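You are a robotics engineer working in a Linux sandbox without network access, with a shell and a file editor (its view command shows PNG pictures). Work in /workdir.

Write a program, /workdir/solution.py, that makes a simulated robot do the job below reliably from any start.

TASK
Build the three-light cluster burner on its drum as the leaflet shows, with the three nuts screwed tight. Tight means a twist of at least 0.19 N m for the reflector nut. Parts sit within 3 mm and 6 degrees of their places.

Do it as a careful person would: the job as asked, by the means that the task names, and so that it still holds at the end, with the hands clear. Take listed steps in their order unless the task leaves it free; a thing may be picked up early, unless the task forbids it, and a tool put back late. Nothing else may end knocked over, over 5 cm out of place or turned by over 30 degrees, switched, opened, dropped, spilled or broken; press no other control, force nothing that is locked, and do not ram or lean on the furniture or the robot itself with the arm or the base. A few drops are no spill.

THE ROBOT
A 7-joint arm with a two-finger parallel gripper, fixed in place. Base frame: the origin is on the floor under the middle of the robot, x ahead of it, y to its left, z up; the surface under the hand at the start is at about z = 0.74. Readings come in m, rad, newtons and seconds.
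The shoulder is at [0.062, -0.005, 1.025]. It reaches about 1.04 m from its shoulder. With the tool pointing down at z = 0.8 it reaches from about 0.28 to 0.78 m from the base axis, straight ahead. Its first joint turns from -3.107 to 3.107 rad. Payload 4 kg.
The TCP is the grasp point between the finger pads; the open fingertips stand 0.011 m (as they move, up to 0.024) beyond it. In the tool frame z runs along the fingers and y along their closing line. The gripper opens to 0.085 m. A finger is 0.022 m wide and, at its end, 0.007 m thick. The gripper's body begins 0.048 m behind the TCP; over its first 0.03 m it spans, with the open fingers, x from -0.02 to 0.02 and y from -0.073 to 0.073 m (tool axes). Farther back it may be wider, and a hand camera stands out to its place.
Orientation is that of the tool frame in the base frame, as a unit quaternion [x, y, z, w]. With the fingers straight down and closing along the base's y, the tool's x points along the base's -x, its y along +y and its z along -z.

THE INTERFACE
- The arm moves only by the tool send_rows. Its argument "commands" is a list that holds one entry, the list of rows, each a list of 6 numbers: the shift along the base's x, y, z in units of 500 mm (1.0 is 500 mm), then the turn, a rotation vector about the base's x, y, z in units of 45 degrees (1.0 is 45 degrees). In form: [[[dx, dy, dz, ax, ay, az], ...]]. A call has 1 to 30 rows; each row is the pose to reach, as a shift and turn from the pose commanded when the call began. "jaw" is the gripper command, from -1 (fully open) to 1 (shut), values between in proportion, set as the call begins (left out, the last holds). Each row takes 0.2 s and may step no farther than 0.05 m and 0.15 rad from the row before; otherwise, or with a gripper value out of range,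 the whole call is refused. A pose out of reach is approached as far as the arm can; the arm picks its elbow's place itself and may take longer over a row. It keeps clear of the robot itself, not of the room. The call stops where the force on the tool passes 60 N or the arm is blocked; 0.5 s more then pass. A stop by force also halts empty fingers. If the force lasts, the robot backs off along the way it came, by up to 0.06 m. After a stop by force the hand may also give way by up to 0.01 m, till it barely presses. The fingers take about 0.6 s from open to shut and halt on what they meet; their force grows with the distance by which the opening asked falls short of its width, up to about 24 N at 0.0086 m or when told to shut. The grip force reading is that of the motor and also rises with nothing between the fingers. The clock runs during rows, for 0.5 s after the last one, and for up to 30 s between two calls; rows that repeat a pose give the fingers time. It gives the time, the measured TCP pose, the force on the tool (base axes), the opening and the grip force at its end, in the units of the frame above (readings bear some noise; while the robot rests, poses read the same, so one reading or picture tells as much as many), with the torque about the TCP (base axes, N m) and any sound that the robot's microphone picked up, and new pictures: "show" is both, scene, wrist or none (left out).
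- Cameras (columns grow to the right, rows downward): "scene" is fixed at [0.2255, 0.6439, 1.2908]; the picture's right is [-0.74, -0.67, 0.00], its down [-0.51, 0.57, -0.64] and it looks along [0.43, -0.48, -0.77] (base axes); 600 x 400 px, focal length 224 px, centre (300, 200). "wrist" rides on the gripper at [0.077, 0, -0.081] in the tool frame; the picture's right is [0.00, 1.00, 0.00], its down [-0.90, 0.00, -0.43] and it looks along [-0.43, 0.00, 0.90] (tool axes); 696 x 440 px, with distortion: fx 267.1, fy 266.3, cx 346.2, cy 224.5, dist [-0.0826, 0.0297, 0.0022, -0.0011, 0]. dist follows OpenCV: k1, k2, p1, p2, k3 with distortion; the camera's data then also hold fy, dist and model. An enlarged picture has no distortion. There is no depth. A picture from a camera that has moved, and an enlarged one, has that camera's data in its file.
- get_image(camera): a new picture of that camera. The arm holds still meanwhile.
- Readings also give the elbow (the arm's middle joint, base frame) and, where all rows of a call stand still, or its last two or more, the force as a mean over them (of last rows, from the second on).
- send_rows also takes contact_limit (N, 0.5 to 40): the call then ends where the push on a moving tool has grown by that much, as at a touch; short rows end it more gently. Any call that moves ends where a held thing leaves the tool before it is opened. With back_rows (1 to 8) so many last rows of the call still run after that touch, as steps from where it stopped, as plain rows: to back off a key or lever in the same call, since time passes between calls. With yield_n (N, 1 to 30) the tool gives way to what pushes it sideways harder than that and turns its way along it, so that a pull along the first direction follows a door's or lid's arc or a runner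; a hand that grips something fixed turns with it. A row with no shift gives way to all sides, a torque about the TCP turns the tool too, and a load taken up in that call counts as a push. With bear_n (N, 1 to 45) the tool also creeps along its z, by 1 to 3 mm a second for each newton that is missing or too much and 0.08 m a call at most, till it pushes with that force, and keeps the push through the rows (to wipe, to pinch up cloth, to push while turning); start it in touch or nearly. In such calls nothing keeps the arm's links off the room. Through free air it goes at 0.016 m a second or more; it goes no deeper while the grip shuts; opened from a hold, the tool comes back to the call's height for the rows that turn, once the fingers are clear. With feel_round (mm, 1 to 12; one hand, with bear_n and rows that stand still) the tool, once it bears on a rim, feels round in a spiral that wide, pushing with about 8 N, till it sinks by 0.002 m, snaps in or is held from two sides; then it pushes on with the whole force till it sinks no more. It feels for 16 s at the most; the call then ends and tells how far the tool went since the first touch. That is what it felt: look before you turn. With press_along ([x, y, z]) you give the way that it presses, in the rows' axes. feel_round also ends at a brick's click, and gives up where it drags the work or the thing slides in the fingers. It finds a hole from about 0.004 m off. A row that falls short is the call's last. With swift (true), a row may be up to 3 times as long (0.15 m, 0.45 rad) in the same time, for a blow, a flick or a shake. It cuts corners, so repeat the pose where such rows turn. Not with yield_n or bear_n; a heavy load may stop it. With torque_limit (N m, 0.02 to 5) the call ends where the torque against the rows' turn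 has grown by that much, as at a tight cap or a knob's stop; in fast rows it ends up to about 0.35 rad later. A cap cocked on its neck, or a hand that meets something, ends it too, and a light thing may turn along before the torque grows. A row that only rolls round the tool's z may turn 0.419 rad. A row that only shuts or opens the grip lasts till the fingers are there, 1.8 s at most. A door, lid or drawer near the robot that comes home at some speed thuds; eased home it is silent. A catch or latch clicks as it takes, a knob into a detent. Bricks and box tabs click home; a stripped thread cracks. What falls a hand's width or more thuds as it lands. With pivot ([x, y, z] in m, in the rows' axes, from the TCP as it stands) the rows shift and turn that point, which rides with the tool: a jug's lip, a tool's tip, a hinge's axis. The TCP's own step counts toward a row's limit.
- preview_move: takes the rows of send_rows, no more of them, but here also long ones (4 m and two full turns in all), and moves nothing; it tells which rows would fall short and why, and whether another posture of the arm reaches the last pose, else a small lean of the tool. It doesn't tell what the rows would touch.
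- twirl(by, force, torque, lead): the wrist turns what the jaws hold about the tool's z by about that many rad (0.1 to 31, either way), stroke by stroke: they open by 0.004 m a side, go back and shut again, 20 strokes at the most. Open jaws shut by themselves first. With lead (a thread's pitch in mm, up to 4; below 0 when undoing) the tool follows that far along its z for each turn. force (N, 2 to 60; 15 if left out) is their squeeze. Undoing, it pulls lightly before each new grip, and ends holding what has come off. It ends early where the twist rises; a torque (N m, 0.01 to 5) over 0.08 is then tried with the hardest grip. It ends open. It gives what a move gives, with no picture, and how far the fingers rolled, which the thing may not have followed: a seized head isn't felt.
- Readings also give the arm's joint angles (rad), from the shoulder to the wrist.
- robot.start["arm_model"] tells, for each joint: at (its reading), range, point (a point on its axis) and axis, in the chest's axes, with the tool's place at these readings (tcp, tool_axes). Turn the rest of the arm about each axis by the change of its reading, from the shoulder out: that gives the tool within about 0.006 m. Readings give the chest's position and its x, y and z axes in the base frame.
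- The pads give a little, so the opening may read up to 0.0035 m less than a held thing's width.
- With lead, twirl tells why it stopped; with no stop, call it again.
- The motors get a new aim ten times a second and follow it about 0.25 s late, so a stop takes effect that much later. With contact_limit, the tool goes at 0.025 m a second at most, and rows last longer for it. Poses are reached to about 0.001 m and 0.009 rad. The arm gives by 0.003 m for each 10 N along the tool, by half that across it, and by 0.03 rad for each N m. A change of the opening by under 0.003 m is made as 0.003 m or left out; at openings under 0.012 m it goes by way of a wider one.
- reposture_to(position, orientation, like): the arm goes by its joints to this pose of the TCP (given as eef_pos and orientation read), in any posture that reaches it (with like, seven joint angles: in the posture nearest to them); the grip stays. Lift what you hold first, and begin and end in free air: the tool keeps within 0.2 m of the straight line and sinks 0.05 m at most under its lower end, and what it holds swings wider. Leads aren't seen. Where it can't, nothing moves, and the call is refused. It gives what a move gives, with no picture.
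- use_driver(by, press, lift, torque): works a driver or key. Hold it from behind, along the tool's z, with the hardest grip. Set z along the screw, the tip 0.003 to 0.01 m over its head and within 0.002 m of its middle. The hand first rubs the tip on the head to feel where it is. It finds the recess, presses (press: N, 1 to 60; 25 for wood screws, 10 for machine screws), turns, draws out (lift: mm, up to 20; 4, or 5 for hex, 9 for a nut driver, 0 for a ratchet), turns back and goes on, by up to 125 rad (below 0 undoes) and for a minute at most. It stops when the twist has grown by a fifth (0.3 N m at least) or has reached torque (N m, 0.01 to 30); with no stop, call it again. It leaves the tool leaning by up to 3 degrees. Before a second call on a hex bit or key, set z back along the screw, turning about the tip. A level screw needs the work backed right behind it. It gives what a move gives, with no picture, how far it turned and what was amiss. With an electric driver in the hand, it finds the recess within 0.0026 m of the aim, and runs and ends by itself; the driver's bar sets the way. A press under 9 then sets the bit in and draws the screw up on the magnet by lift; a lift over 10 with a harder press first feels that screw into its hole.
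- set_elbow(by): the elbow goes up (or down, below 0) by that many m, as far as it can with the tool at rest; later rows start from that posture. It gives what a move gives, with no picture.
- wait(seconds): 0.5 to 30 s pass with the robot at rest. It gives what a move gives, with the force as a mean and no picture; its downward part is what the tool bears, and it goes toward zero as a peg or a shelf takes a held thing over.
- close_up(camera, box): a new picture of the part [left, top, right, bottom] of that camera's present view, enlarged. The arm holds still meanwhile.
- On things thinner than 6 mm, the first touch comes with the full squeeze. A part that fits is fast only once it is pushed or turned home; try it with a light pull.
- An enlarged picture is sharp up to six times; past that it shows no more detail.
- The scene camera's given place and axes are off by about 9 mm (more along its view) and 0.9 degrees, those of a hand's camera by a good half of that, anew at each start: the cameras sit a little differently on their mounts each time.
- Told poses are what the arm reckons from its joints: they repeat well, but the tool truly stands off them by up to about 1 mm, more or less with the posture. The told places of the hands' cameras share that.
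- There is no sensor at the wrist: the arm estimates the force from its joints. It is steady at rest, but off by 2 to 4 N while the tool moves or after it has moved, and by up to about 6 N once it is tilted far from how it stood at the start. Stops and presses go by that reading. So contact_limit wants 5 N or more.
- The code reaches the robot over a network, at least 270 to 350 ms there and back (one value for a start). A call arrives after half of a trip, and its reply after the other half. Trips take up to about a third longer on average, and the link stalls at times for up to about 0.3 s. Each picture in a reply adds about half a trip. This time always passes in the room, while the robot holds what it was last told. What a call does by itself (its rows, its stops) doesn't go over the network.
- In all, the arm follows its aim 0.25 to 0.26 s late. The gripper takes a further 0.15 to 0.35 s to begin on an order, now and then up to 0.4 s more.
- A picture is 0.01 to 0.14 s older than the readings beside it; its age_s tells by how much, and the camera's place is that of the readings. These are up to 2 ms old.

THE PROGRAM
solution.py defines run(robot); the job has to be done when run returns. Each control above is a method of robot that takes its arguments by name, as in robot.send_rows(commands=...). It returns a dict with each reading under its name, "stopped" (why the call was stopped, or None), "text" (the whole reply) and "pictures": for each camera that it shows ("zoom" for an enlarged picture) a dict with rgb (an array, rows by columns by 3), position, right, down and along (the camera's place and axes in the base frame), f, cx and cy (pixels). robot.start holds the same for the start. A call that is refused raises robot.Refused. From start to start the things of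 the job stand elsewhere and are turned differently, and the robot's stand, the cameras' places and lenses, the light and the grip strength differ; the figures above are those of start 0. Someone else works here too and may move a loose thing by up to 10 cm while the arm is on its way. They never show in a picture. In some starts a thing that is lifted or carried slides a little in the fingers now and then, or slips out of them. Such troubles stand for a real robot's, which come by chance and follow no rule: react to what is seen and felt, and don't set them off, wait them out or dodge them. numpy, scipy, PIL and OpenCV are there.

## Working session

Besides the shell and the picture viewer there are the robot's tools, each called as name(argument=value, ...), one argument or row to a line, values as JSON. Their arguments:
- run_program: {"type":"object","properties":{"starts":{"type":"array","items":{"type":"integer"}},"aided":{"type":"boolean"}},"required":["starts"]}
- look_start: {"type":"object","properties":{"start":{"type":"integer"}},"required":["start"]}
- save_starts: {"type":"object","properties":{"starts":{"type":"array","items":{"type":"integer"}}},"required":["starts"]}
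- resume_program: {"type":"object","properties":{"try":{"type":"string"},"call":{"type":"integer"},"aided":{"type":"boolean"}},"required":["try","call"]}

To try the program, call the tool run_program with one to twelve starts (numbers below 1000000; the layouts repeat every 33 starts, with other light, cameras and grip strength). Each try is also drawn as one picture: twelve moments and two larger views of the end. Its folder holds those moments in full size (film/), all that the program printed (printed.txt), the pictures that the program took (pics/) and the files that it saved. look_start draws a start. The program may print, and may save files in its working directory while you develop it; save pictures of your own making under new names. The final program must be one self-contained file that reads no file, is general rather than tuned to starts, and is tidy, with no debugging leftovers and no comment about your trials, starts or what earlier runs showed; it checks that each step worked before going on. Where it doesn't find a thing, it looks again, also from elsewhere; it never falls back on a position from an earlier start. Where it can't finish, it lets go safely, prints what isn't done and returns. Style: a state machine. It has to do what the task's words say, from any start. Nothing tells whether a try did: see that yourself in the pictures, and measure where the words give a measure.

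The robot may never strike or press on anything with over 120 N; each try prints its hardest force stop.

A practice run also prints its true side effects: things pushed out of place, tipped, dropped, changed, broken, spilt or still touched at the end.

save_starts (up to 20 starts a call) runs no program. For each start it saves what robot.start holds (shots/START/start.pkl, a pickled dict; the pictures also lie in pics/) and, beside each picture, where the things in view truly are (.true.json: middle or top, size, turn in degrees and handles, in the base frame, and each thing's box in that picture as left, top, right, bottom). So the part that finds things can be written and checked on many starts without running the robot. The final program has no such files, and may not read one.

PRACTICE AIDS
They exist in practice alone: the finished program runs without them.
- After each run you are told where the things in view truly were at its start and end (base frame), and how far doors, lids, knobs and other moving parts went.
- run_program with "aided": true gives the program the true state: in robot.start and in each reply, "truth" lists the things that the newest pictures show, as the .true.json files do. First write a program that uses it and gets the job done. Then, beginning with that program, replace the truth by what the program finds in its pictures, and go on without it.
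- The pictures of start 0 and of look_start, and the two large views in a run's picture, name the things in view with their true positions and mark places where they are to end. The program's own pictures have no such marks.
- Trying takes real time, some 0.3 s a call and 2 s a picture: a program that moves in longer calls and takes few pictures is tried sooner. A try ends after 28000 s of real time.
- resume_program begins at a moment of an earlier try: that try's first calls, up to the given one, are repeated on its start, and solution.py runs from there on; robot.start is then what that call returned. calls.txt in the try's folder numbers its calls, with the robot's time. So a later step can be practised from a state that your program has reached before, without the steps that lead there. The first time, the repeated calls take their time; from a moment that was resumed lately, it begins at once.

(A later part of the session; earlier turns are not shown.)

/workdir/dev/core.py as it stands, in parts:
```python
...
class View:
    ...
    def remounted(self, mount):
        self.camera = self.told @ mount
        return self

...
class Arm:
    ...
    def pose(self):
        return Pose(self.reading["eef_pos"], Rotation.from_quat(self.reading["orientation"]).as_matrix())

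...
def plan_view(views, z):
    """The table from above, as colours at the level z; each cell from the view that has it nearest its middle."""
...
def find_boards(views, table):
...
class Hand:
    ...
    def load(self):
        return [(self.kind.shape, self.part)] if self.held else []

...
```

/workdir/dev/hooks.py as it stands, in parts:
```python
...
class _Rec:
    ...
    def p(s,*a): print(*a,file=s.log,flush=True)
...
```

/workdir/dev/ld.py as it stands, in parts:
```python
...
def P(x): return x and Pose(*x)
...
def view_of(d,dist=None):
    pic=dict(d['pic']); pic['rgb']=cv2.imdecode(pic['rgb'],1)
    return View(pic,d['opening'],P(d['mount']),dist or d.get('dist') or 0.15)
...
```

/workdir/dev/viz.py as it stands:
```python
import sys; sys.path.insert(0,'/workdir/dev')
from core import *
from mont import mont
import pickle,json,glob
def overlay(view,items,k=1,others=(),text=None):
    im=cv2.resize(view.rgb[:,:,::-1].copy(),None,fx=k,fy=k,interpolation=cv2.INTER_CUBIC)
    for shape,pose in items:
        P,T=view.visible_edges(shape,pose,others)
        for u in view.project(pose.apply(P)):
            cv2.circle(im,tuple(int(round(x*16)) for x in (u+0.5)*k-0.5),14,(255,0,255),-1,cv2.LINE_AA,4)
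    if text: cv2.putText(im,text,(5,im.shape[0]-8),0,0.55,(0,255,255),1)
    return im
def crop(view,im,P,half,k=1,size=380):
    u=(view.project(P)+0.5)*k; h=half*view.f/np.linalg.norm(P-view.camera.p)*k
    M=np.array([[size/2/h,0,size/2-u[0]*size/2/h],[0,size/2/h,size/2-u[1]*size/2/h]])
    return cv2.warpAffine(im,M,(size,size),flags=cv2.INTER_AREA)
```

```bash
cd /workdir; cat src/h_find.py; cat dev/hooks.py; cat dev/ld.py; cat dev/lg.sh; cat dev/mk.sh dev/build.sh; ls runs | tail -20
```

```text
# ---------------------------------------------------------------- finding things

POSSIBLE, LIKELY, CERTAIN = 0.43, 0.62, 0.74     # scores of a recognised thing
CELL = 0.002
PLAN_CORNER = np.array([0.0, -0.5])
PLAN_CELLS = (520, 820)


def plan_view(views, z):
    """The table from above, as colours at the level z; each cell from the view that has it nearest its middle."""
    cells = np.stack(np.meshgrid(*map(np.arange, PLAN_CELLS), indexing="ij"), -1) * CELL + PLAN_CORNER
    points = np.dstack([cells, np.full(PLAN_CELLS, z)])
    colours, best = np.zeros(points.shape, np.float32), np.zeros(PLAN_CELLS)
    for view in views:
        pixels = view.project(points)
        inside = np.minimum(pixels, view.size - 1 - pixels).min(-1)
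        better = inside > best
        colours[better] = view.sample(cv2.GaussianBlur(view.rgb, (0, 0), 1.2), pixels)[better]
        best[better] = inside[better]
    return colours


def bright_discs(views, z, radius):
    """Places at the level z that look most like a light disc of this radius, the best first."""
    red = plan_view(views, z)[..., 0]
    light = cv2.GaussianBlur(np.log(red + 25), (0, 0), 1.5)
    slopes = np.array(np.gradient(light)) * cv2.erode(np.float32(red > 0), np.ones((9, 9)))
    slopes /= np.hypot(*slopes) + 0.03
    reach = int(radius / CELL) + 6
    offsets = np.mgrid[-reach:reach + 1, -reach:reach + 1] * CELL
    r = np.hypot(*offsets) + 1e-9
    ring = np.exp(-0.5 * ((r - radius) / 0.003) ** 2)
    match = sum(cv2.filter2D(s, -1, -o / r * ring / ring.sum()) for s, o in zip(slopes, offsets))
    peaks = np.argwhere((match == cv2.dilate(match, np.ones((31, 31)))) & (match > 0.2))
    return [np.r_[cell * CELL + PLAN_CORNER, z] for cell in sorted(peaks, key=lambda c: -match[tuple(c)])[:3]]


def find_boards(views, table):
    colours = plan_view(views, table + BOARD_HEIGHT)
    green = np.uint8(colours[..., 1] > 1.13 * colours[..., 0] + 1)
    green = cv2.morphologyEx(green, cv2.MORPH_OPEN, np.ones((3, 3)))
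    boards = []
    for outline in cv2.findContours(green, cv2.RETR_EXTERNAL, cv2.CHAIN_APPROX_NONE)[0]:
        if cv2.contourArea(outline) * CELL ** 2 > 0.015:
            centre, size, angle = cv2.minAreaRect(np.ascontiguousarray(outline[..., ::-1]))
            pose = Pose(np.r_[np.array(centre) * CELL + PLAN_CORNER, table + BOARD_HEIGHT], turn(np.radians(angle) * UP))
            boards.append(Board(pose, np.array(size) * CELL / 2 + BOARD_RIM))
    return boards


def busy_spots(view):
    """Pixels where edges run in all directions, as they do on a small part and not along a rim; the busiest first."""
    power = view.tensor[..., :1] + view.tensor[..., 2:]
    xx, xy, yy = cv2.split(cv2.GaussianBlur(view.tensor / (power + 100), (0, 0), 0.007 * view.scale))
    busy = ((xx + yy) / 2 - np.hypot((xx - yy) / 2, xy)) * view.scale / 1500
    peaks = np.argwhere((busy == cv2.dilate(busy, np.ones((2 * int(0.007 * view.scale) + 1,) * 2))) & (busy > 0.07))
    return [p[::-1] for p in sorted(peaks, key=lambda p: -busy[tuple(p)])]


def silhouette(view, shape, pose):
    mask = np.zeros(view.rgb.shape[:2], np.uint8)
    ring = heading(np.linspace(0, 2 * np.pi, 24, endpoint=False))
    for body in shape.bodies:
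        circles = view.project(pose.apply(body.outline[:, :1, None] * ring + body.outline[:, 1:, None] * UP + body.at))
        for pair in zip(circles, circles[1:]):
            cv2.fillConvexPoly(mask, cv2.convexHull(np.round(np.vstack(pair).clip(-9999, 9999)).astype(np.int32)), 1)
    return mask > 0


def distinctness(view, mask):
    """0 to 1: how much of the masked area has colours that are not found just round it."""
    away = cv2.distanceTransform(np.uint8(~mask), cv2.DIST_L2, 3) / view.scale
    inner, outer = view.tones[mask], view.tones[(away > 0.0025) & (away < 0.008)]
    if min(len(inner), len(outer)) < 50:
        return 0.0
    inner, outer = (a[np.linspace(0, len(a) - 1, 300).astype(int)] for a in (inner, outer))
    nearest = np.sort(np.linalg.norm(inner[:, None] - outer, axis=-1), 1)[:, 3]
    return float(np.mean(np.clip(nearest / 0.06 - 0.5, 0, 1)))


def tipped(yaw, degrees):
    return turn(yaw * UP) @ turn([0, np.radians(degrees), 0])


class Finder:
    """Recognises the loose things in one view."""

    def __init__(self, view, world, held=()):
        self.view, self.world = view, world
        self.screens = world.burner() + list(held)

    def ways_to_rest(self, kind, point, standing):
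        """The (rotation, level) in which a part could be near the point: standing, or else lying or leaning."""
        world, margin = self.world, kind.shape.radius + 0.02
        off = world.off_boards(point)
        levels = [world.table] * int(off > -0.02) + [world.table + BOARD_HEIGHT] * int(off < 0.02)
        if standing:
            return [(np.eye(3), level) for level in levels]
        yaws = np.radians(np.arange(0, 180 if kind.either_way else 360, 15)) if kind.lying else []
        ways = [(tipped(yaw, kind.lying), level) for yaw in yaws for level in levels]
        for board in (b for b in world.boards if -0.02 < b.outside(point) < margin):
            local = board.pose.local(point)[:2]
            out = board.pose.R[:, :2] @ (np.sign(local) * (np.abs(local) > board.half - 0.02))
            ways += [(tipped(np.arctan2(out[1], out[0]) + side, tilt), world.table)
                     for tilt in kind.leaning for side in (-0.6, 0, 0.6)]
        return ways

    def rested(self, thing, pose):
        """The pose, moved along the camera's ray until the thing touches its level."""
        shape = thing.kind.shape
        r, h = shape.bodies[0].outline.T
        lowest = pose.p[2] + (h * pose.axis[2] - r * np.hypot(*pose.axis[:2])).min()
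        ray = pose.apply(UP * shape.height / 2) - self.view.camera.p
        return pose.shifted(ray * (thing.level - lowest) / ray[2])

    def could_rest(self, thing):
        """Whether it is borne by what it is said to rest on, without being sunk into a board."""
        world, top = self.world, self.world.table + BOARD_HEIGHT
        if thing.level > top - 0.005:
            return world.off_boards(thing.middle) < 0.004
        points = thing.pose.apply(part_points(thing.kind.shape))
        sunk = np.minimum(-world.off_boards(points), top - points[:, 2]).max()
        leans = 0.2 < abs(thing.pose.axis[2]) < 0.999
        return world.off_boards(thing.middle) > -0.003 and sunk < 0.004 and not (leans and sunk < -0.008)

    def slid(self, thing, search):
        shifts = grid(search, 0.9 * MM)
        scores = slide(self.view, thing.shape, thing.pose, shifts)
        return replace(thing, pose=thing.pose.shifted(shifts[np.argmax(scores)]), score=scores.max())

    def guesses(self, pixel, kinds, standing):
        """Roughly fitted things at this pixel, the best first."""
        point, found = self.view.on_level(pixel, self.world.table + 0.02), []
        for kind in kinds:
            height = kind.shape.height
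            anchors = [height / 2] if height < 0.05 else [0.014, height - 0.012]
            for (R, level), anchor in itertools.product(self.ways_to_rest(kind, point, standing), anchors):
                thing = Thing(kind, Pose(point - anchor * R[:, 2], R), level)
                thing.pose = self.rested(thing, thing.pose)
                at = thing.pose.apply(anchor * UP)
                thing.pose = thing.pose.shifted(self.view.on_level(pixel, at[2]) - at)
                found.append(self.slid(thing, 0.017))
        return sorted((t for t in found if t.score > 0.25 and self.could_rest(t)), key=lambda t: -t.score)

    def measured(self, thing):
        """The thing fitted to the picture, with its score and the amount of evidence for it."""
        view, shape, pose = self.view, thing.shape, thing.pose
        if shape is REFLECTOR:
            pose = max((pose @ Pose(R=R) for R in THIRD_OF_A_TURN), key=lambda q: support(view, shape, q))
        frame = turn(np.arctan2(pose.axis[1], pose.axis[0]) * UP)
        for reach in (2 * MM, 1 * MM):
            if thing.upright:
                spread = [reach, reach, 0, 0, 0, 0.05 * (shape is REFLECTOR)]
            else:
                spread = [reach, reach, 0, 0, 0.02 if abs(pose.axis[2]) < 0.15 else 0.15, 0.12]
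            pose = self.rested(thing, fit([view], shape, pose, spread, reach, frame, self.screens))
        thing = replace(thing, pose=pose, score=0.0, evidence=0.0)
        if self.in_sight(thing, 0.55) and self.could_rest(thing):
            points, tangents = view.visible_edges(shape, pose, self.screens)
            borne_out = view.support(pose, points, tangents)
            distinct = 0.4 + 0.6 * distinctness(view, silhouette(view, shape, pose))
            thing.score, thing.evidence = borne_out * distinct, (borne_out - 0.35) * distinct * len(points) ** 0.5
        return thing

    def in_sight(self, thing, share, others=()):
        view, shape, pose = self.view, thing.shape, thing.pose
        edges = shape.edges(pose.local(view.camera.p))[:, :3]
        if view.shows(view.project(pose.apply(edges))).mean() < (share if shape is REFLECTOR else 0.98):
            return False
        whole = view.visible_edges(shape, pose, fingers=False)[0]
        return len(view.visible_edges(shape, pose, self.screens + list(others))[0]) >= share * len(whole)

    def identify(self, pixel, kinds):
        found = [self.measured(t) for t in self.guesses(pixel, kinds, standing=True)[:4]]
        if max((t.score for t in found), default=0) < CERTAIN:
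            found += [self.measured(t) for t in self.guesses(pixel, kinds, standing=False)[:6]]
        return found

    def observe(self, wanted=None):
        """Brings the world's loose things up to date: the wanted one and all in plain sight are recognised afresh."""
        view, world = self.view, self.world
        seen = [t for t in world.loose if t is wanted or self.in_sight(t, 0.8, [
            (o.shape, o.pose) for o in world.loose if o is not t and gap_xy(o.middle, t.middle) < 0.1])]
        kinds = [kind for kind in ORDER if world.wanted(kind)] + [t.kind for t in world.loose if t.kind is HOLDERS]
        world.loose = [t for t in world.loose if t not in seen]
        taken = np.zeros(view.rgb.shape[:2], bool)
        for item in self.screens + [(t.shape, t.pose) for t in world.loose]:
            taken |= silhouette(view, *item)
        found, explained = [], taken.copy()

        def consider(things):
            found.extend(things)
            for t in (t for t in things if t.score > CERTAIN):
                explained[silhouette(view, t.shape, t.pose)] = True

        consider([self.measured(self.slid(t, 0.005)) for t in seen])
        near = int(0.004 * view.scale)
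        for u, v in busy_spots(view):
            if view.shows(np.array([u, v]), near) and not explained[v - near:v + near, u - near:u + near].any():
                consider(self.identify(np.array([u, v], float), kinds))
        for thing in sorted((t for t in found if t.score > POSSIBLE), key=lambda t: -t.evidence):
            mask = silhouette(view, thing.shape, thing.pose)
            if taken[mask].mean() < 0.25:
                taken |= mask
                again = any(t.kind is thing.kind and np.linalg.norm(t.middle - thing.middle) < 0.006 for t in seen)
                thing.sure = again or (thing.score > LIKELY and (bool(wanted) or world.off_boards(thing.middle) < 0.05))
                world.loose.append(thing)




# ---------------- development hooks
import pickle as _pk, time as _tm
def _mm(v): return np.round(np.asarray(v,float)*1e3,1).tolist()
class _Rec:
    def __init__(s,r): s.r=r; s.D=[]; s.tag=''; s.n=0; s.job=None; s.log=open('log.txt','w')
    def p(s,*a): print(*a,file=s.log,flush=True)
    def __getattr__(s,k):
        f=getattr(s.r,k)
        if k in('start','Refused'): return f
        def g(**a):
            try: r=f(**a)
            except s.r.Refused as e: s.p('   REFUSED',k,str(e)[:200]); s.n+=1; raise
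            s.n+=1
            if k=='close_up':
                import copy
                j=s.job; pic=dict(r['pictures']['zoom']); pic['rgb']=cv2.imencode('.png',pic['rgb'])[1]
                s.D.append(dict(tag=s.tag,pic=pic,opening=j.arm.opening,truth=r.get('truth'),n=s.n,mount=(j.arm.mount.p,j.arm.mount.R),state=_dump(j)))
            elif k=='twirl': s.p('   twirl',s.n,'t%.0f'%r['time'],a,'z',_mm(r['eef_pos'][2]-s.job.world.table-fingertip(0.026)),r['stopped'],[x for x in r['text'].split('\n') if 'roll' in x or 'sound' in x or 'stroke' in x],np.round(r['joint angles'],1).tolist())
            elif r.get('stopped') or 'out of reach' in r['text'] or 'sound' in r['text'] or 'feel_round' in a:
                s.p('   call',s.n,k,{x:y for x,y in a.items() if x!='commands'},'|',[x for x in r['text'].split('\n') if not x.startswith(('eef_pos','orientation','elbow','chest','moment'))])
            return r
        return g
def _dump(j):
    P=lambda q: q and (q.p,q.R)
    w=j.world
    return dict(table=w.table,drum=P(w.drum),boards=[(P(b.pose),b.half) for b in w.boards],loose=[(t.kind.name,P(t.pose),t.level,t.score,t.sure) for t in w.loose],
        filled=[s.filled for s in w.seats],seat=j.seat and w.seats.index(j.seat),held=P(j.hand.held),kind=j.hand.kind and j.hand.kind.name,thing=j.thing and (j.thing.kind.name,P(j.thing.pose)))
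def _wrap(name,fmt,R):
    f=globals()[name]
    def g(*a,**k):
        r=f(*a,**k); R.p('   '+name,fmt(r,*a)); return r
    globals()[name]=g
def run(robot):
    R=_Rec(robot); j=R.job=Job(R)
    _wrap('locate_held',lambda r,v,k,h:(_mm(r[0].p-h.p),np.round(np.degrees(turn_of(r[0].R@h.R.T)),1).tolist(),round(r[1],2),'open',_mm(j.arm.opening)),R)
    _wrap('locate_burner',lambda r,v,w,d,*a:(_mm(r[0].p-d.p),round(float(np.degrees(turn_of(r[0].R@d.R.T))[2]),1),round(r[1],2)),R)
    _wrap('height_on_seat',lambda r,*a:r and (_mm(r[0]),round(r[1],2)),R)
    low=j.hand.lower
    def lower(q,**k):
        r=low(q,**k); R.p('   lower',k,'short',_mm(r),'xy',_mm((j.arm.pose.p-q.p)[:2]),'F',j.arm.reading['force']); return r
    j.hand.lower=lower
    rt=j.retry
    def retry(st,why):
        R.p('   RETRY',why); return rt(st,why)
    j.retry=retry
    un=j.hand.untangle
    def untangle():
        f=lambda: (np.round(j.arm.reading['joint angles'],1).tolist(),'t%.0f'%j.arm.reading['time'])
        a=f(); un(); R.p('   untangle',a,f())
    j.hand.untangle=untangle
    ob=Finder.observe
    def observe(f,wanted=None):
        old=list(f.world.loose); t0=_tm.process_time(); ob(f,wanted); new=[t for t in f.world.loose if t not in old]
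        R.p('   observe %.0fs'%(_tm.process_time()-t0),'gone',len([t for t in old if t not in f.world.loose]),[(t.kind.name[:6],np.round(t.middle*1e3).astype(int).tolist(),'' if t.upright else 'tilt%.0f'%np.degrees(np.arccos(t.pose.axis[2])),round(float(t.score),2),'' if t.sure else '?') for t in new],wanted and new and _mm(min((t.middle-wanted.middle for t in new),key=np.linalg.norm)))
    Finder.observe=observe
    state=j.get_ready
    try:
        while state:
            R.tag=state.__name__
            x=''
            if R.tag=='pick': x='%s at %s lean %.0f tilt %.0f open %.0f cost %.1f'%(j.thing.kind.name,_mm(j.thing.middle),np.degrees(lean_of(j.grasp.held)),np.degrees(np.arcsin(j.grasp.pose.R[2,0])),j.grasp.opening*1e3,j.grasp.cost)
            if R.tag=='take_stock' and j.world.drum: x='mount %s drum %s boards %s'%(_mm(j.arm.mount.p),_mm(j.world.drum.p),[(_mm(b.pose.p[:2]),_mm(b.half)) for b in j.world.boards])
            R.p(R.tag,'n',R.n,'t%.0f'%j.arm.reading['time'],np.round(j.arm.reading['joint angles'],1).tolist() if R.tag in('pick','insert','choose') else '',x)
            if STOP_AT(j,R.tag): break
            state=state()
    finally: _pk.dump(R.D,open('views.pkl','wb'))
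STOP_AT=lambda j,tag: False
import sys; sys.path.insert(0,'/workdir/dev')
from viz import *
import core
KINDS={k.name:k for k in ORDER+(HOLDERS,)}
def P(x): return x and Pose(*x)
def world_of(st):
    w=World(); w.table=st['table']; w.drum=P(st['drum']); w.boards=[Board(P(p),h) for p,h in st['boards']]
    w.loose=[Thing(KINDS[n],P(p),l,s,0,su) for n,p,l,s,su in st['loose']]
    for s,f in zip(w.seats,st['filled']): s.filled=f
    return w
def view_of(d,dist=None):
    pic=dict(d['pic']); pic['rgb']=cv2.imdecode(pic['rgb'],1)
    return View(pic,d['opening'],P(d['mount']),dist or d.get('dist') or 0.15)
def load(run): return pickle.load(open(f'/workdir/runs/{run}/views.pkl','rb'))
#!/bin/bash
# dev/lg.sh RUN FROM_PATTERN LINES
sed -n "/$2/,\$p" /workdir/runs/$1/log.txt | sed "s/np.float64//g; s/'time: [0-9.]*', //; s/'joint angles: [^']*', //; s/'grasp_force: [^']*', //; s/'stopped: stopped in row \([0-9]*\): the force on the tool changed.*/contact row \1/; s/ mount .*//" | cut -c1-${4:-200} | head -$3
#!/bin/bash
# dev/mk.sh [extra python line] : solution.py with development hooks
cd /workdir; dev/build.sh; cat dev/core.py dev/hooks.py > solution.py; [ -n "$1" ] && echo "$1" >> solution.py; python -c "import solution"
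#!/bin/bash
cd /workdir; cat src/[a-y]_*.py > dev/core.py
010_start9
011_start9
012_start9
013_start9
014_start2
014_start3
015_start11
015_start24
015_start27
015_start30
016_start27
017_start30
018_start11
019_start11
020_start0
020_start13
020_start22
020_start26
020_start27
020_start28
```

```bash
cd /workdir; dev/lg.sh 020_start28 get_ready 140 260
```

```text
get_ready n 0 t0  
   untangle ([1.1, 0.4, -0.0, 1.4, 0.0, 1.3, 2.1], 't0') ([1.0, 0.0, 0.1, 2.0, -0.0, 0.4, 0.0], 't12')
survey n 3 t12  
find_drum n 29 t50  
take_stock n 43 t78 
   observe 1s gone 0 [('nozzle', [529, 30, 766], '', 0.77, ''), ('mantle', [615, 57, 770], '', 0.76, '')] None
   observe 6s gone 1 [('nut', [456, -5, 756], '', 0.85, ''), ('nozzle', [529, 29, 766], '', 0.81, '')] None
   observe 8s gone 2 [('nozzle', [529, 29, 766], '', 0.84, ''), ('nozzle', [504, 142, 766], '', 0.83, ''), ('nut', [493, 210, 756], '', 0.85, ''), ('nut', [456, -5, 756], '', 0.84, ''), ('nut', [406, 170, 756], '', 0.71, '')] None
   observe 9s gone 2 [('nut', [493, 210, 756], '', 0.86, ''), ('nut', [406, 170, 756], '', 0.79, '')] None
   observe 10s gone 0 [('spacer', [433, 595, 760], '', 0.86, '')] None
   observe 4s gone 3 [('nut', [493, 210, 756], '', 0.88, ''), ('spacer', [433, 594, 760], '', 0.86, ''), ('nozzle', [504, 143, 766], '', 0.82, ''), ('mantle', [580, 226, 770], '', 0.82, '')] None
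   observe 3s gone 5 [('nozzle', [593, 170, 766], '', 0.88, ''), ('nozzle', [529, 30, 766], '', 0.86, ''), ('nozzle', [503, 143, 766], '', 0.84, ''), ('nut', [493, 211, 756], '', 0.87, ''), ('mantle', [624, 121, 770], '', 0.86, ''), ('mantle', [615, 57, 770], 
   observe 1s gone 0 [] None
   observe 5s gone 0 [] None
   observe 6s gone 1 [('reflec', [536, 597, 762], '', 0.73, ''), ('spacer', [433, 594, 760], '', 0.85, '')] None
   observe 7s gone 1 [('spacer', [412, 695, 760], '', 0.85, ''), ('spacer', [433, 594, 760], '', 0.83, '')] None
   observe 2s gone 1 [('spacer', [412, 695, 760], '', 0.92, ''), ('spacer', [635, 775, 750], '', 0.75, '?'), ('pilot ', [570, 737, 787], '', 0.71, '')] None
   observe 4s gone 4 [('reflec', [537, 597, 762], '', 0.74, ''), ('spacer', [412, 695, 760], '', 0.77, ''), ('spacer', [629, 778, 750], '', 0.76, '?'), ('pilot ', [564, 741, 787], '', 0.7, '')] None
   untangle ([0.9, 1.0, 1.0, 0.8, -0.9, 1.6, -1.3], 't78') ([0.6, 0.0, -0.0, 2.0, -0.0, 0.4, 0.0], 't121')
   observe 0s gone 1 [('spacer', [629, 779, 750], '', 0.8, '')] None
choose n 48 t124 [0.7, 0.8, -0.0, 0.7, 0.0, 1.4, -0.0] 
approach n 48 t124  
   observe 2s gone 1 [('spacer', [433, 594, 760], '', 0.75, '')] [0.1, -0.3, -0.0]
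pick n 50 t128 [1.0, 1.2, -0.0, 0.5, 0.0, 1.4, -0.3] spacer sleeve at [433.1, 593.9, 760.0] lean 0 tilt 0 open 34 cost 0.1
   lower {'step': 0.004} short 0.3 xy [0.6, 0.4] F [0.7, 0.6, 1.1]
carry n 57 t144  
   locate_held ([-0.2, -0.1, 0.3], [-0.1, 0.3, 0.0], (0.66), 'open', 19.6)
   locate_burner ([0.0, 0.1, 0.0], 0.0, 0.8)
insert n 59 t146 [0.7, 1.0, -0.0, 0.8, 0.0, 1.3, -0.1] 
   lower {} short 2.7 xy [0.3, -0.4] F [-1.1, 0.5, 5.3]
step_back n 64 t161  
check n 65 t162  
   locate_burner ([-0.1, -0.4, 0.0], 0.1, 0.78)
   height_on_seat (-0.3, 0.73)
choose n 66 t162 [0.7, 1.1, -0.0, 0.7, 0.0, 1.4, -0.1] 
approach n 66 t162  
   observe 3s gone 1 [('spacer', [412, 695, 760], '', 0.75, '')] [-0.4, -0.3, -0.0]
pick n 68 t167 [1.1, 1.2, -0.1, 0.6, 0.1, 1.1, -0.0] spacer sleeve at [411.8, 694.6, 760.0] lean 15 tilt 15 open 34 cost 0.3
   lower {'step': 0.004} short -0.7 xy [-0.1, -0.1] F [1.9, 3.1, 1.4]
   RETRY the fingers did not close on the part
search n 76 t185  
take_stock n 79 t190 
   observe 5s gone 3 [('reflec', [536, 597, 762], '', 0.79, ''), ('spacer', [434, 645, 760], '', 0.94, ''), ('pilot ', [569, 737, 787], '', 0.68, '')] None
choose n 79 t190 [1.1, 0.8, -0.1, 0.7, 0.1, 1.4, -0.0] 
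approach n 79 t190  
   observe 2s gone 1 [('spacer', [434, 644, 760], '', 0.9, '')] [-0.3, -0.2, 0.0]
pick n 81 t198 [1.0, 0.9, -0.1, 1.1, 0.1, 1.0, -0.0] spacer sleeve at [433.9, 644.4, 760.0] lean 9 tilt 9 open 34 cost 0.2
   lower {'step': 0.004} short -0.1 xy [-0.2, 0.3] F [0.0, 1.4, 1.4]
carry n 88 t213  
   locate_held ([-0.4, -0.2, 0.3], [0.1, -0.0, 0.0], (0.69), 'open', 19.1)
   locate_burner ([-0.1, 0.4, 0.0], -0.2, 0.81)
insert n 90 t216 [0.6, 0.8, 0.0, 1.2, 0.0, 1.0, -0.1] 
   lower {} short 2.6 xy [0.0, 0.2] F [-1.1, 1.0, 5.7]
step_back n 96 t232  
check n 97 t233  
   locate_burner ([0.2, -0.2, 0.0], 0.2, 0.72)
   height_on_seat (-0.8, 0.79)
choose n 98 t233 [0.6, 0.9, 0.0, 1.1, 0.0, 1.0, -0.1] 
approach n 98 t233  
   observe 5s gone 2 [('pilot ', [565, 736, 787], '', 0.7, ''), ('spacer', [631, 774, 750], '', 0.65, '')] [-4.2, -1.7, -0.0]
pick n 100 t238 [0.9, 1.1, -0.0, 1.1, 0.2, 0.1, -0.1] pilot tube at [564.9, 735.6, 787.0] lean 54 tilt 54 open 32 cost 8.2
   lower {'step': 0.004} short -0.4 xy [-0.1, 0.1] F [1.8, 4.1, 1.6]
park n 107 t256  
   locate_held ([4.2, -0.2, -3.4], [0.5, -0.5, -0.0], (0.58), 'open', 17.7)
   lower {} short 0.1 xy [0.0, 0.6] F [-1.0, 0.4, 1.0]
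   RETRY a pilot tube was put down for now
choose n 115 t274 [0.1, 0.9, 0.2, 1.3, -0.3, 1.6, -0.2] 
approach n 115 t274  
   observe 1s gone 1 [('spacer', [630, 775, 750], '', 0.66, '')] [-0.8, 0.6, 0.0]
pick n 117 t279 [0.9, 1.2, 0.0, 0.6, -0.0, 0.9, 0.0] spacer sleeve at [630.3, 774.9, 750.0] lean 51 tilt 51 open 34 cost 0.6
   call 121 send_rows {'contact_limit': 7} | ['force: [1.2, 2.3, 2.6]', 'opening: 0.0345', "joints allow a turn about the tool's z of: [3.491, -3.491]", "stopped in row 9: the force on the tool changed by as much as was asked; the commanded pose now lies on th
   lower {'step': 0.004} short 6.5 xy [0.8, 0.5] F [1.2, 2.3, 2.6]
   RETRY the fingers met something
search n 122 t291  
take_stock n 125 t296 
   observe 2s gone 3 [('reflec', [537, 597, 762], '', 0.75, ''), ('spacer', [631, 776, 750], '', 0.75, ''), ('holder', [566, 739, 752], '', 0.84, '')] None
choose n 125 t296 [0.9, 0.8, -0.0, 0.7, 0.0, 1.4, 0.0] 
approach n 125 t296  
   observe 3s gone 1 [('spacer', [629, 772, 750], '', 0.55, '')] [-2.8, -4.1, -0.0]
pick n 127 t302 [0.9, 1.4, -0.0, 0.5, 0.0, 0.4, 0.0] spacer sleeve at [628.5, 772.3, 750.0] lean 51 tilt 51 open 34 cost 0.6
   call 132 send_rows {'contact_limit': 7} | ['force: [1.3, 1.3, 2.1]', 'opening: 0.034', "joints allow a turn about the tool's z of: [3.491, -3.491]", "stopped in row 9: the force on the tool changed by as much as was asked; the commanded pose now lies on the
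   lower {'step': 0.004} short 6.5 xy [-0.0, 0.1] F [1.3, 1.3, 2.1]
   RETRY the fingers met something
search n 133 t316  
take_stock n 136 t321 
   observe 2s gone 3 [('reflec', [536, 597, 762], '', 0.78, ''), ('spacer', [631, 776, 750], '', 0.76, ''), ('holder', [566, 739, 752], '', 0.83, '')] None
choose n 136 t321 [0.9, 0.8, -0.0, 0.7, 0.0, 1.4, -0.0] 
approach n 136 t321  
   observe 1s gone 1 [('spacer', [630, 775, 750], '', 0.66, '')] [-1.2, -1.7, 0.0]
pick n 138 t326 [0.9, 1.2, -0.0, 0.6, 0.0, 0.9, -0.0] spacer sleeve at [629.9, 774.7, 750.0] lean 51 tilt 51 open 34 cost 0.6
   lower {'step': 0.004} short 6.6 xy [0.5, 0.8] F [0.8, 1.0, 6.2]
   RETRY the fingers met something
search n 142 t337  
take_stock n 145 t342 
   observe 2s gone 3 [('reflec', [536, 597, 762], '', 0.75, ''), ('spacer', [631, 777, 750], '', 0.75, ''), ('holder', [566, 739, 752], '', 0.84, '')] None
choose n 145 t342 [0.9, 0.8, -0.0, 0.7, 0.0, 1.4, -0.0] 
approach n 145 t342  
   observe 3s gone 1 [('spacer', [629, 773, 750], '', 0.56, '')] [-1.8, -3.7, -0.0]
pick n 147 t347 [0.9, 1.4, -0.0, 0.5, 0.0, 0.4, -0.0] spacer sleeve at [629.2, 772.9, 750.0] lean 51 tilt 51 open 34 cost 0.6
   call 152 send_rows {'contact_limit': 7} | ['force: [0.8, 1.3, 2.9]', 'opening: 0.0345', "joints allow a turn about the tool's z of: [3.491, -3.491]", "stopped in row 9: the force on the tool changed by as much as was asked; the commanded pose now lies on th
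   lower {'step': 0.004} short 6.6 xy [0.7, -0.1] F [0.8, 1.3, 2.9]
   RETRY the fingers met something
search n 153 t362  
take_stock n 156 t367 
   observe 2s gone 3 [('reflec', [537, 597, 762], '', 0.76, ''), ('spacer', [631, 777, 750], '', 0.76, ''), ('holder', [566, 739, 752], '', 0.82, '')] None
choose n 156 t367 [0.9, 0.8, -0.1, 0.7, 0.0, 1.4, -0.0] 
approach n 156 t367  
   observe 1s gone 1 [('spacer', [630, 775, 750], '', 0.65, '')] [-1.1, -1.8, 0.0]
pick n 158 t372 [0.9, 1.2, -0.0, 0.5, 0.0, 0.9, -0.0] spacer sleeve at [630.2, 774.7, 750.0] lean 51 tilt 51 open 34 cost 0.6
   call 163 send_rows {'contact_limit': 7} | ['force: [1.0, 2.1, 1.8]', 'opening: 0.0336', "joints allow a turn about the tool's z of: [3.491, -3.491]", "stopped in row 9: the force on the tool changed by as much as was asked; the commanded pose now lies on th
   lower {'step': 0.004} short 6.4 xy [0.8, 0.1] F [1.0, 2.1, 1.8]
   RETRY the fingers met something
search n 164 t386  
take_stock n 167 t391 
   observe 2s gone 3 [('reflec', [536, 597, 762], '', 0.76, ''), ('spacer', [631, 776, 750], '', 0.75, ''), ('holder', [566, 738, 752], '', 0.83, '')] None
choose n 167 t391 [0.9, 0.8, -0.1, 0.7, 0.0, 1.4, -0.0] 
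approach n 167 t391  
   observe 3s gone 1 [('spacer', [629, 773, 750], '', 0.59, '')] [-2.0, -3.2, -0.0]
pick n 169 t397 [0.9, 1.4, -0.0, 0.5, 0.1, 0.4, -0.0] spacer sleeve at [629.1, 773.1, 750.0] lean 51 tilt 51 open 34 cost 0.6
   call 174 send_rows {'contact_limit': 7} | ['force: [1.3, 0.2, 2.4]', 'opening: 0.0345', "joints allow a turn about the tool's z of: [3.491, -3.491]", "stopped in row 9: the force on the tool changed by as much as was asked; the commanded pose now lies on th
   lower {'step': 0.004} short 6.6 xy [-0.0, 0.1] F [1.3, 0.2, 2.4]
   RETRY the fingers met something
search n 175 t411  
take_stock n 178 t416 
   observe 2s gone 3 [('reflec', [536, 597, 762], '', 0.78, ''), ('spacer', [631, 776, 750], '', 0.75, ''), ('holder', [566, 739, 752], '', 0.84, '')] None
choose n 178 t416 [0.9, 0.8, -0.1, 0.7, 0.0, 1.4, -0.0] 
approach n 178 t416  
   observe 1s gone 1 [('spacer', [630, 775, 750], '', 0.65, '')] [-0.9, -1.6, 0.0]
pick n 180 t422 [0.9, 1.2, -0.1, 0.5, 0.1, 0.9, -0.0] spacer sleeve at [630.1, 774.7, 750.0] lean 51 tilt 51 open 34 cost 0.6
   call 185 send_rows {'contact_limit': 7} | ['force: [1.2, 2.2, 3.1]', 'opening: 0.0345', "joints allow a turn about the tool's z of: [3.491, -3.491]", "stopped in row 9: the force on the tool changed by as much as was asked; the commanded pose now lies on th
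   lower {'step': 0.004} short 6.5 xy [0.4, 0.9] F [1.2, 2.2, 3.1]
   RETRY the fingers met something
search n 186 t435  
take_stock n 189 t440 
   observe 2s gone 3 [('reflec', [536, 597, 762], '', 0.78, ''), ('spacer', [631, 776, 750], '', 0.75, ''), ('holder', [566, 739, 752], '', 0.83, '')] None
choose n 189 t440 [0.9, 0.8, -0.1, 0.7, 0.1, 1.4, -0.0] 
approach n 189 t440  
   observe 3s gone 1 [('spacer', [628, 773, 750], '', 0.58, '')] [-2.9, -3.0, -0.0]
pick n 191 t446 [0.9, 1.4, -0.0, 0.5, 0.1, 0.4, -0.0] spacer sleeve at [628.4, 773.5, 750.0] lean 51 tilt 51 open 34 cost 0.6
   call 195 send_rows {'contact_limit': 7} | ['force: [1.3, 3.6, 3.0]', 'opening: 0.0345', "joints allow a turn about the tool's z of: [3.491, -3.491]", "stopped in row 9: the force on the tool changed by as much as was asked; the commanded pose now lies on th
```

```bash
cd /workdir; grep -o "boards.*" runs/020_start28/log.txt | head -2; cat dev/sv.py; cd dev; python sv.py 020_start28 117 125 127 47; python - <<'E'
import json,glob
for f in glob.glob('/workdir/shots/28/pics/*scene*.true.json'):
    for t in json.load(open(f)) if isinstance(json.load(open(f)),list) else json.load(open(f))['things']: print(t)
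E
```

```text
boards [([545.0, 120.0], [134.0, 139.0]), ([459.5, 644.8], [134.2, 78.3])]
boards [([545.0, 120.0], [134.0, 139.0]), ([459.5, 644.8], [134.2, 78.3])]
# sv.py RUN n1 n2 ... : montage of recorded views
from ld import *
D=load(sys.argv[1]); ims=[]
for n in map(int,sys.argv[2:]):
    d=min(D,key=lambda d:abs(d['n']-n)); v=view_of(d)
    im=cv2.resize(v.rgb[:,:,::-1],(600,int(600*v.size[1]/v.size[0])),interpolation=cv2.INTER_AREA).copy()
    cv2.putText(im,'%d %s'%(d['n'],d['tag']),(5,18),0,0.6,(0,255,255),1); ims.append(im)
    print(d['n'],d['tag'],[(x['name'][-6:],x['centre'],x['tilt']) for x in d['truth'] if x['centre'][2]>0.83 and 'leaf' not in x['name']] if d['truth'] else '')
h=max(i.shape[0] for i in ims); ims=[np.pad(i,((0,h-i.shape[0]),(0,0),(0,0))) for i in ims]
if len(ims)%2: ims.append(ims[0]*0)
cv2.imwrite('/workdir/m.png',np.vstack([np.hstack(ims[i:i+2]) for i in range(0,len(ims),2)]))
117 approach []
125 search []
127 approach []
48 take_stock []
{'name': 'cluster drum', 'centre': [0.581, 0.38, 0.78], 'size': [0.148, 0.155, 0.081], 'yaw': 118.0, 'tilt': 0, 'foot_top_z': [0.74, 0.821], 'box': [287, 162, 339, 216]}
{'name': 'spacer sleeve', 'centre': [0.628, 0.772, 0.76], 'size': [0.02, 0.02, 0.02], 'yaw': -4.0, 'tilt': 0, 'foot_top_z': [0.75, 0.77], 'box': [163, 219, 175, 229]}
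{'name': 'clay nozzle', 'centre': [0.529, 0.029, 0.766], 'size': [0.018, 0.018, 0.032], 'yaw': 93.0, 'tilt': 0, 'foot_top_z': [0.75, 0.782], 'box': [426, 159, 438, 169]}
{'name': 'round mantle', 'centre': [0.58, 0.225, 0.77], 'size': [0.028, 0.028, 0.04], 'yaw': 116.0, 'tilt': 0, 'foot_top_z': [0.75, 0.79], 'box': [358, 165, 370, 178]}
{'name': 'spacer sleeve', 'centre': [0.412, 0.695, 0.76], 'size': [0.02, 0.02, 0.02], 'yaw': 75.0, 'tilt': 0, 'foot_top_z': [0.75, 0.77], 'box': [212, 292, 224, 302]}
{'name': 'clay nozzle', 'centre': [0.593, 0.169, 0.766], 'size': [0.018, 0.018, 0.032], 'yaw': 48.0, 'tilt': 0, 'foot_top_z': [0.75, 0.782], 'box': [374, 156, 384, 166]}
{'name': 'round mantle', 'centre': [0.625, 0.12, 0.77], 'size': [0.028, 0.028, 0.04], 'yaw': -90.0, 'tilt': 0, 'foot_top_z': [0.75, 0.79], 'box': [382, 141, 394, 154]}
{'name': 'spacer sleeve', 'centre': [0.433, 0.594, 0.76], 'size': [0.02, 0.02, 0.02], 'yaw': 24.0, 'tilt': 0, 'foot_top_z': [0.75, 0.77], 'box': [252, 267, 262, 276]}
{'name': 'clay nozzle', 'centre': [0.504, 0.142, 0.766], 'size': [0.018, 0.018, 0.032], 'yaw': 20.0, 'tilt': 0, 'foot_top_z': [0.75, 0.782], 'box': [397, 179, 409, 189]}
{'name': 'round mantle', 'centre': [0.615, 0.056, 0.77], 'size': [0.028, 0.028, 0.04], 'yaw': 145.0, 'tilt': 0, 'foot_top_z': [0.75, 0.79], 'box': [401, 137, 415, 150]}
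{'name': 'enamel reflector', 'centre': [0.537, 0.597, 0.762], 'size': [0.14, 0.14, 0.024], 'yaw': 176.0, 'tilt': 0, 'foot_top_z': [0.75, 0.774], 'box': [217, 207, 271, 261]}
{'name': 'pilot tube', 'centre': [0.565, 0.735, 0.797], 'size': [0.018, 0.018, 0.094], 'yaw': -92.0, 'tilt': 0, 'foot_top_z': [0.75, 0.844], 'box': [165, 232, 188, 244]}
{'name': 'reflector nut', 'centre': [0.493, 0.21, 0.756], 'size': [0.026, 0.026, 0.012], 'yaw': 3.0, 'tilt': 0, 'foot_top_z': [0.75, 0.762], 'box': [377, 192, 388, 202]}
{'name': 'reflector nut', 'centre': [0.456, -0.005, 0.756], 'size': [0.026, 0.026, 0.012], 'yaw': 164.0, 'tilt': 0, 'foot_top_z': [0.75, 0.762], 'box': [448, 178, 460, 187]}
{'name': 'reflector nut', 'centre': [0.406, 0.17, 0.756], 'size': [0.026, 0.026, 0.012], 'yaw': -169.0, 'tilt': 0, 'foot_top_z': [0.75, 0.762], 'box': [406, 215, 417, 225]}
{'name': 'cluster burner parts board', 'centre': [0.521, 0.642, 0.757], 'size': [0.27, 0.28, 0.034], 'yaw': -92.0, 'tilt': 0, 'foot_top_z': [0.74, 0.774], 'box': [170, 183, 297, 323]}
```

View /workdir/m.png

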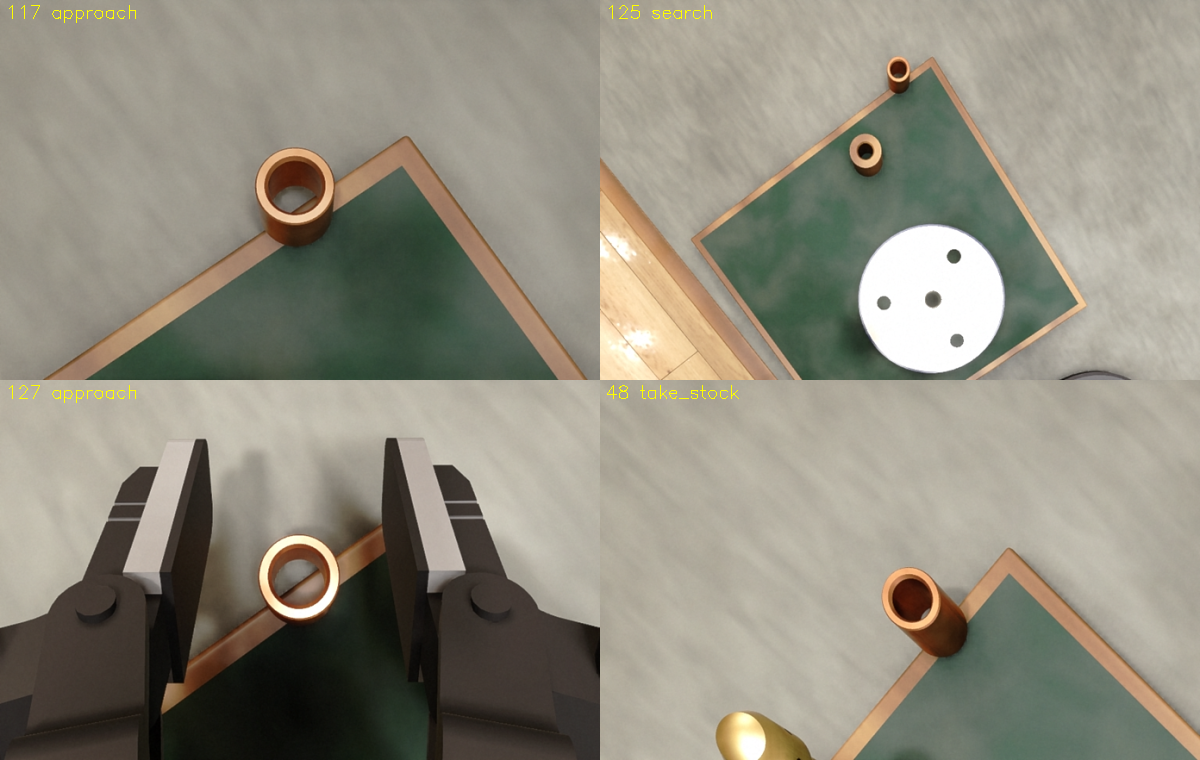

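```bash
cd /workdir/dev; cat > b1.py <<'E'
from ld import *
ims=[]
for run in sys.argv[1:]:
    D=load(run); S=[d for d in D if d['tag']=='survey'][:13]
    d1=[d for d in D if d['state']['drum']][0]; m=P(d1['mount']); table=d1['state']['table']
    vs=[view_of(d,0.4).remounted(m) for d in S]
    c=plan_view(vs,table+0.01); B=find_boards(vs,table)
    print(run,[(np.round(b.pose.p[:2],3),np.round(b.half,3)) for b in B])
    green=np.uint8(c[...,1]>1.13*c[...,0]+1)
    im=np.ascontiguousarray(c[...,::-1].clip(0,255).astype(np.uint8))
    ims.append(np.hstack([im[100:480,130:760],np.dstack([green*255]*3)[100:480,130:760]]))
cv2.imwrite('/workdir/m.png',np.vstack(ims))
E
python b1.py 020_start28 020_start26 020_start27
```

```text
020_start28 [(array([0.545, 0.12 ]), array([0.134, 0.139])), (array([0.459, 0.645]), array([0.134, 0.078]))]
020_start26 [(array([0.511, 0.692]), array([0.134, 0.081])), (array([0.543, 0.18 ]), array([0.135, 0.139]))]
020_start27 [(array([0.602, 0.646]), array([0.135, 0.14 ])), (array([0.577, 0.122]), array([0.134, 0.139]))]
```

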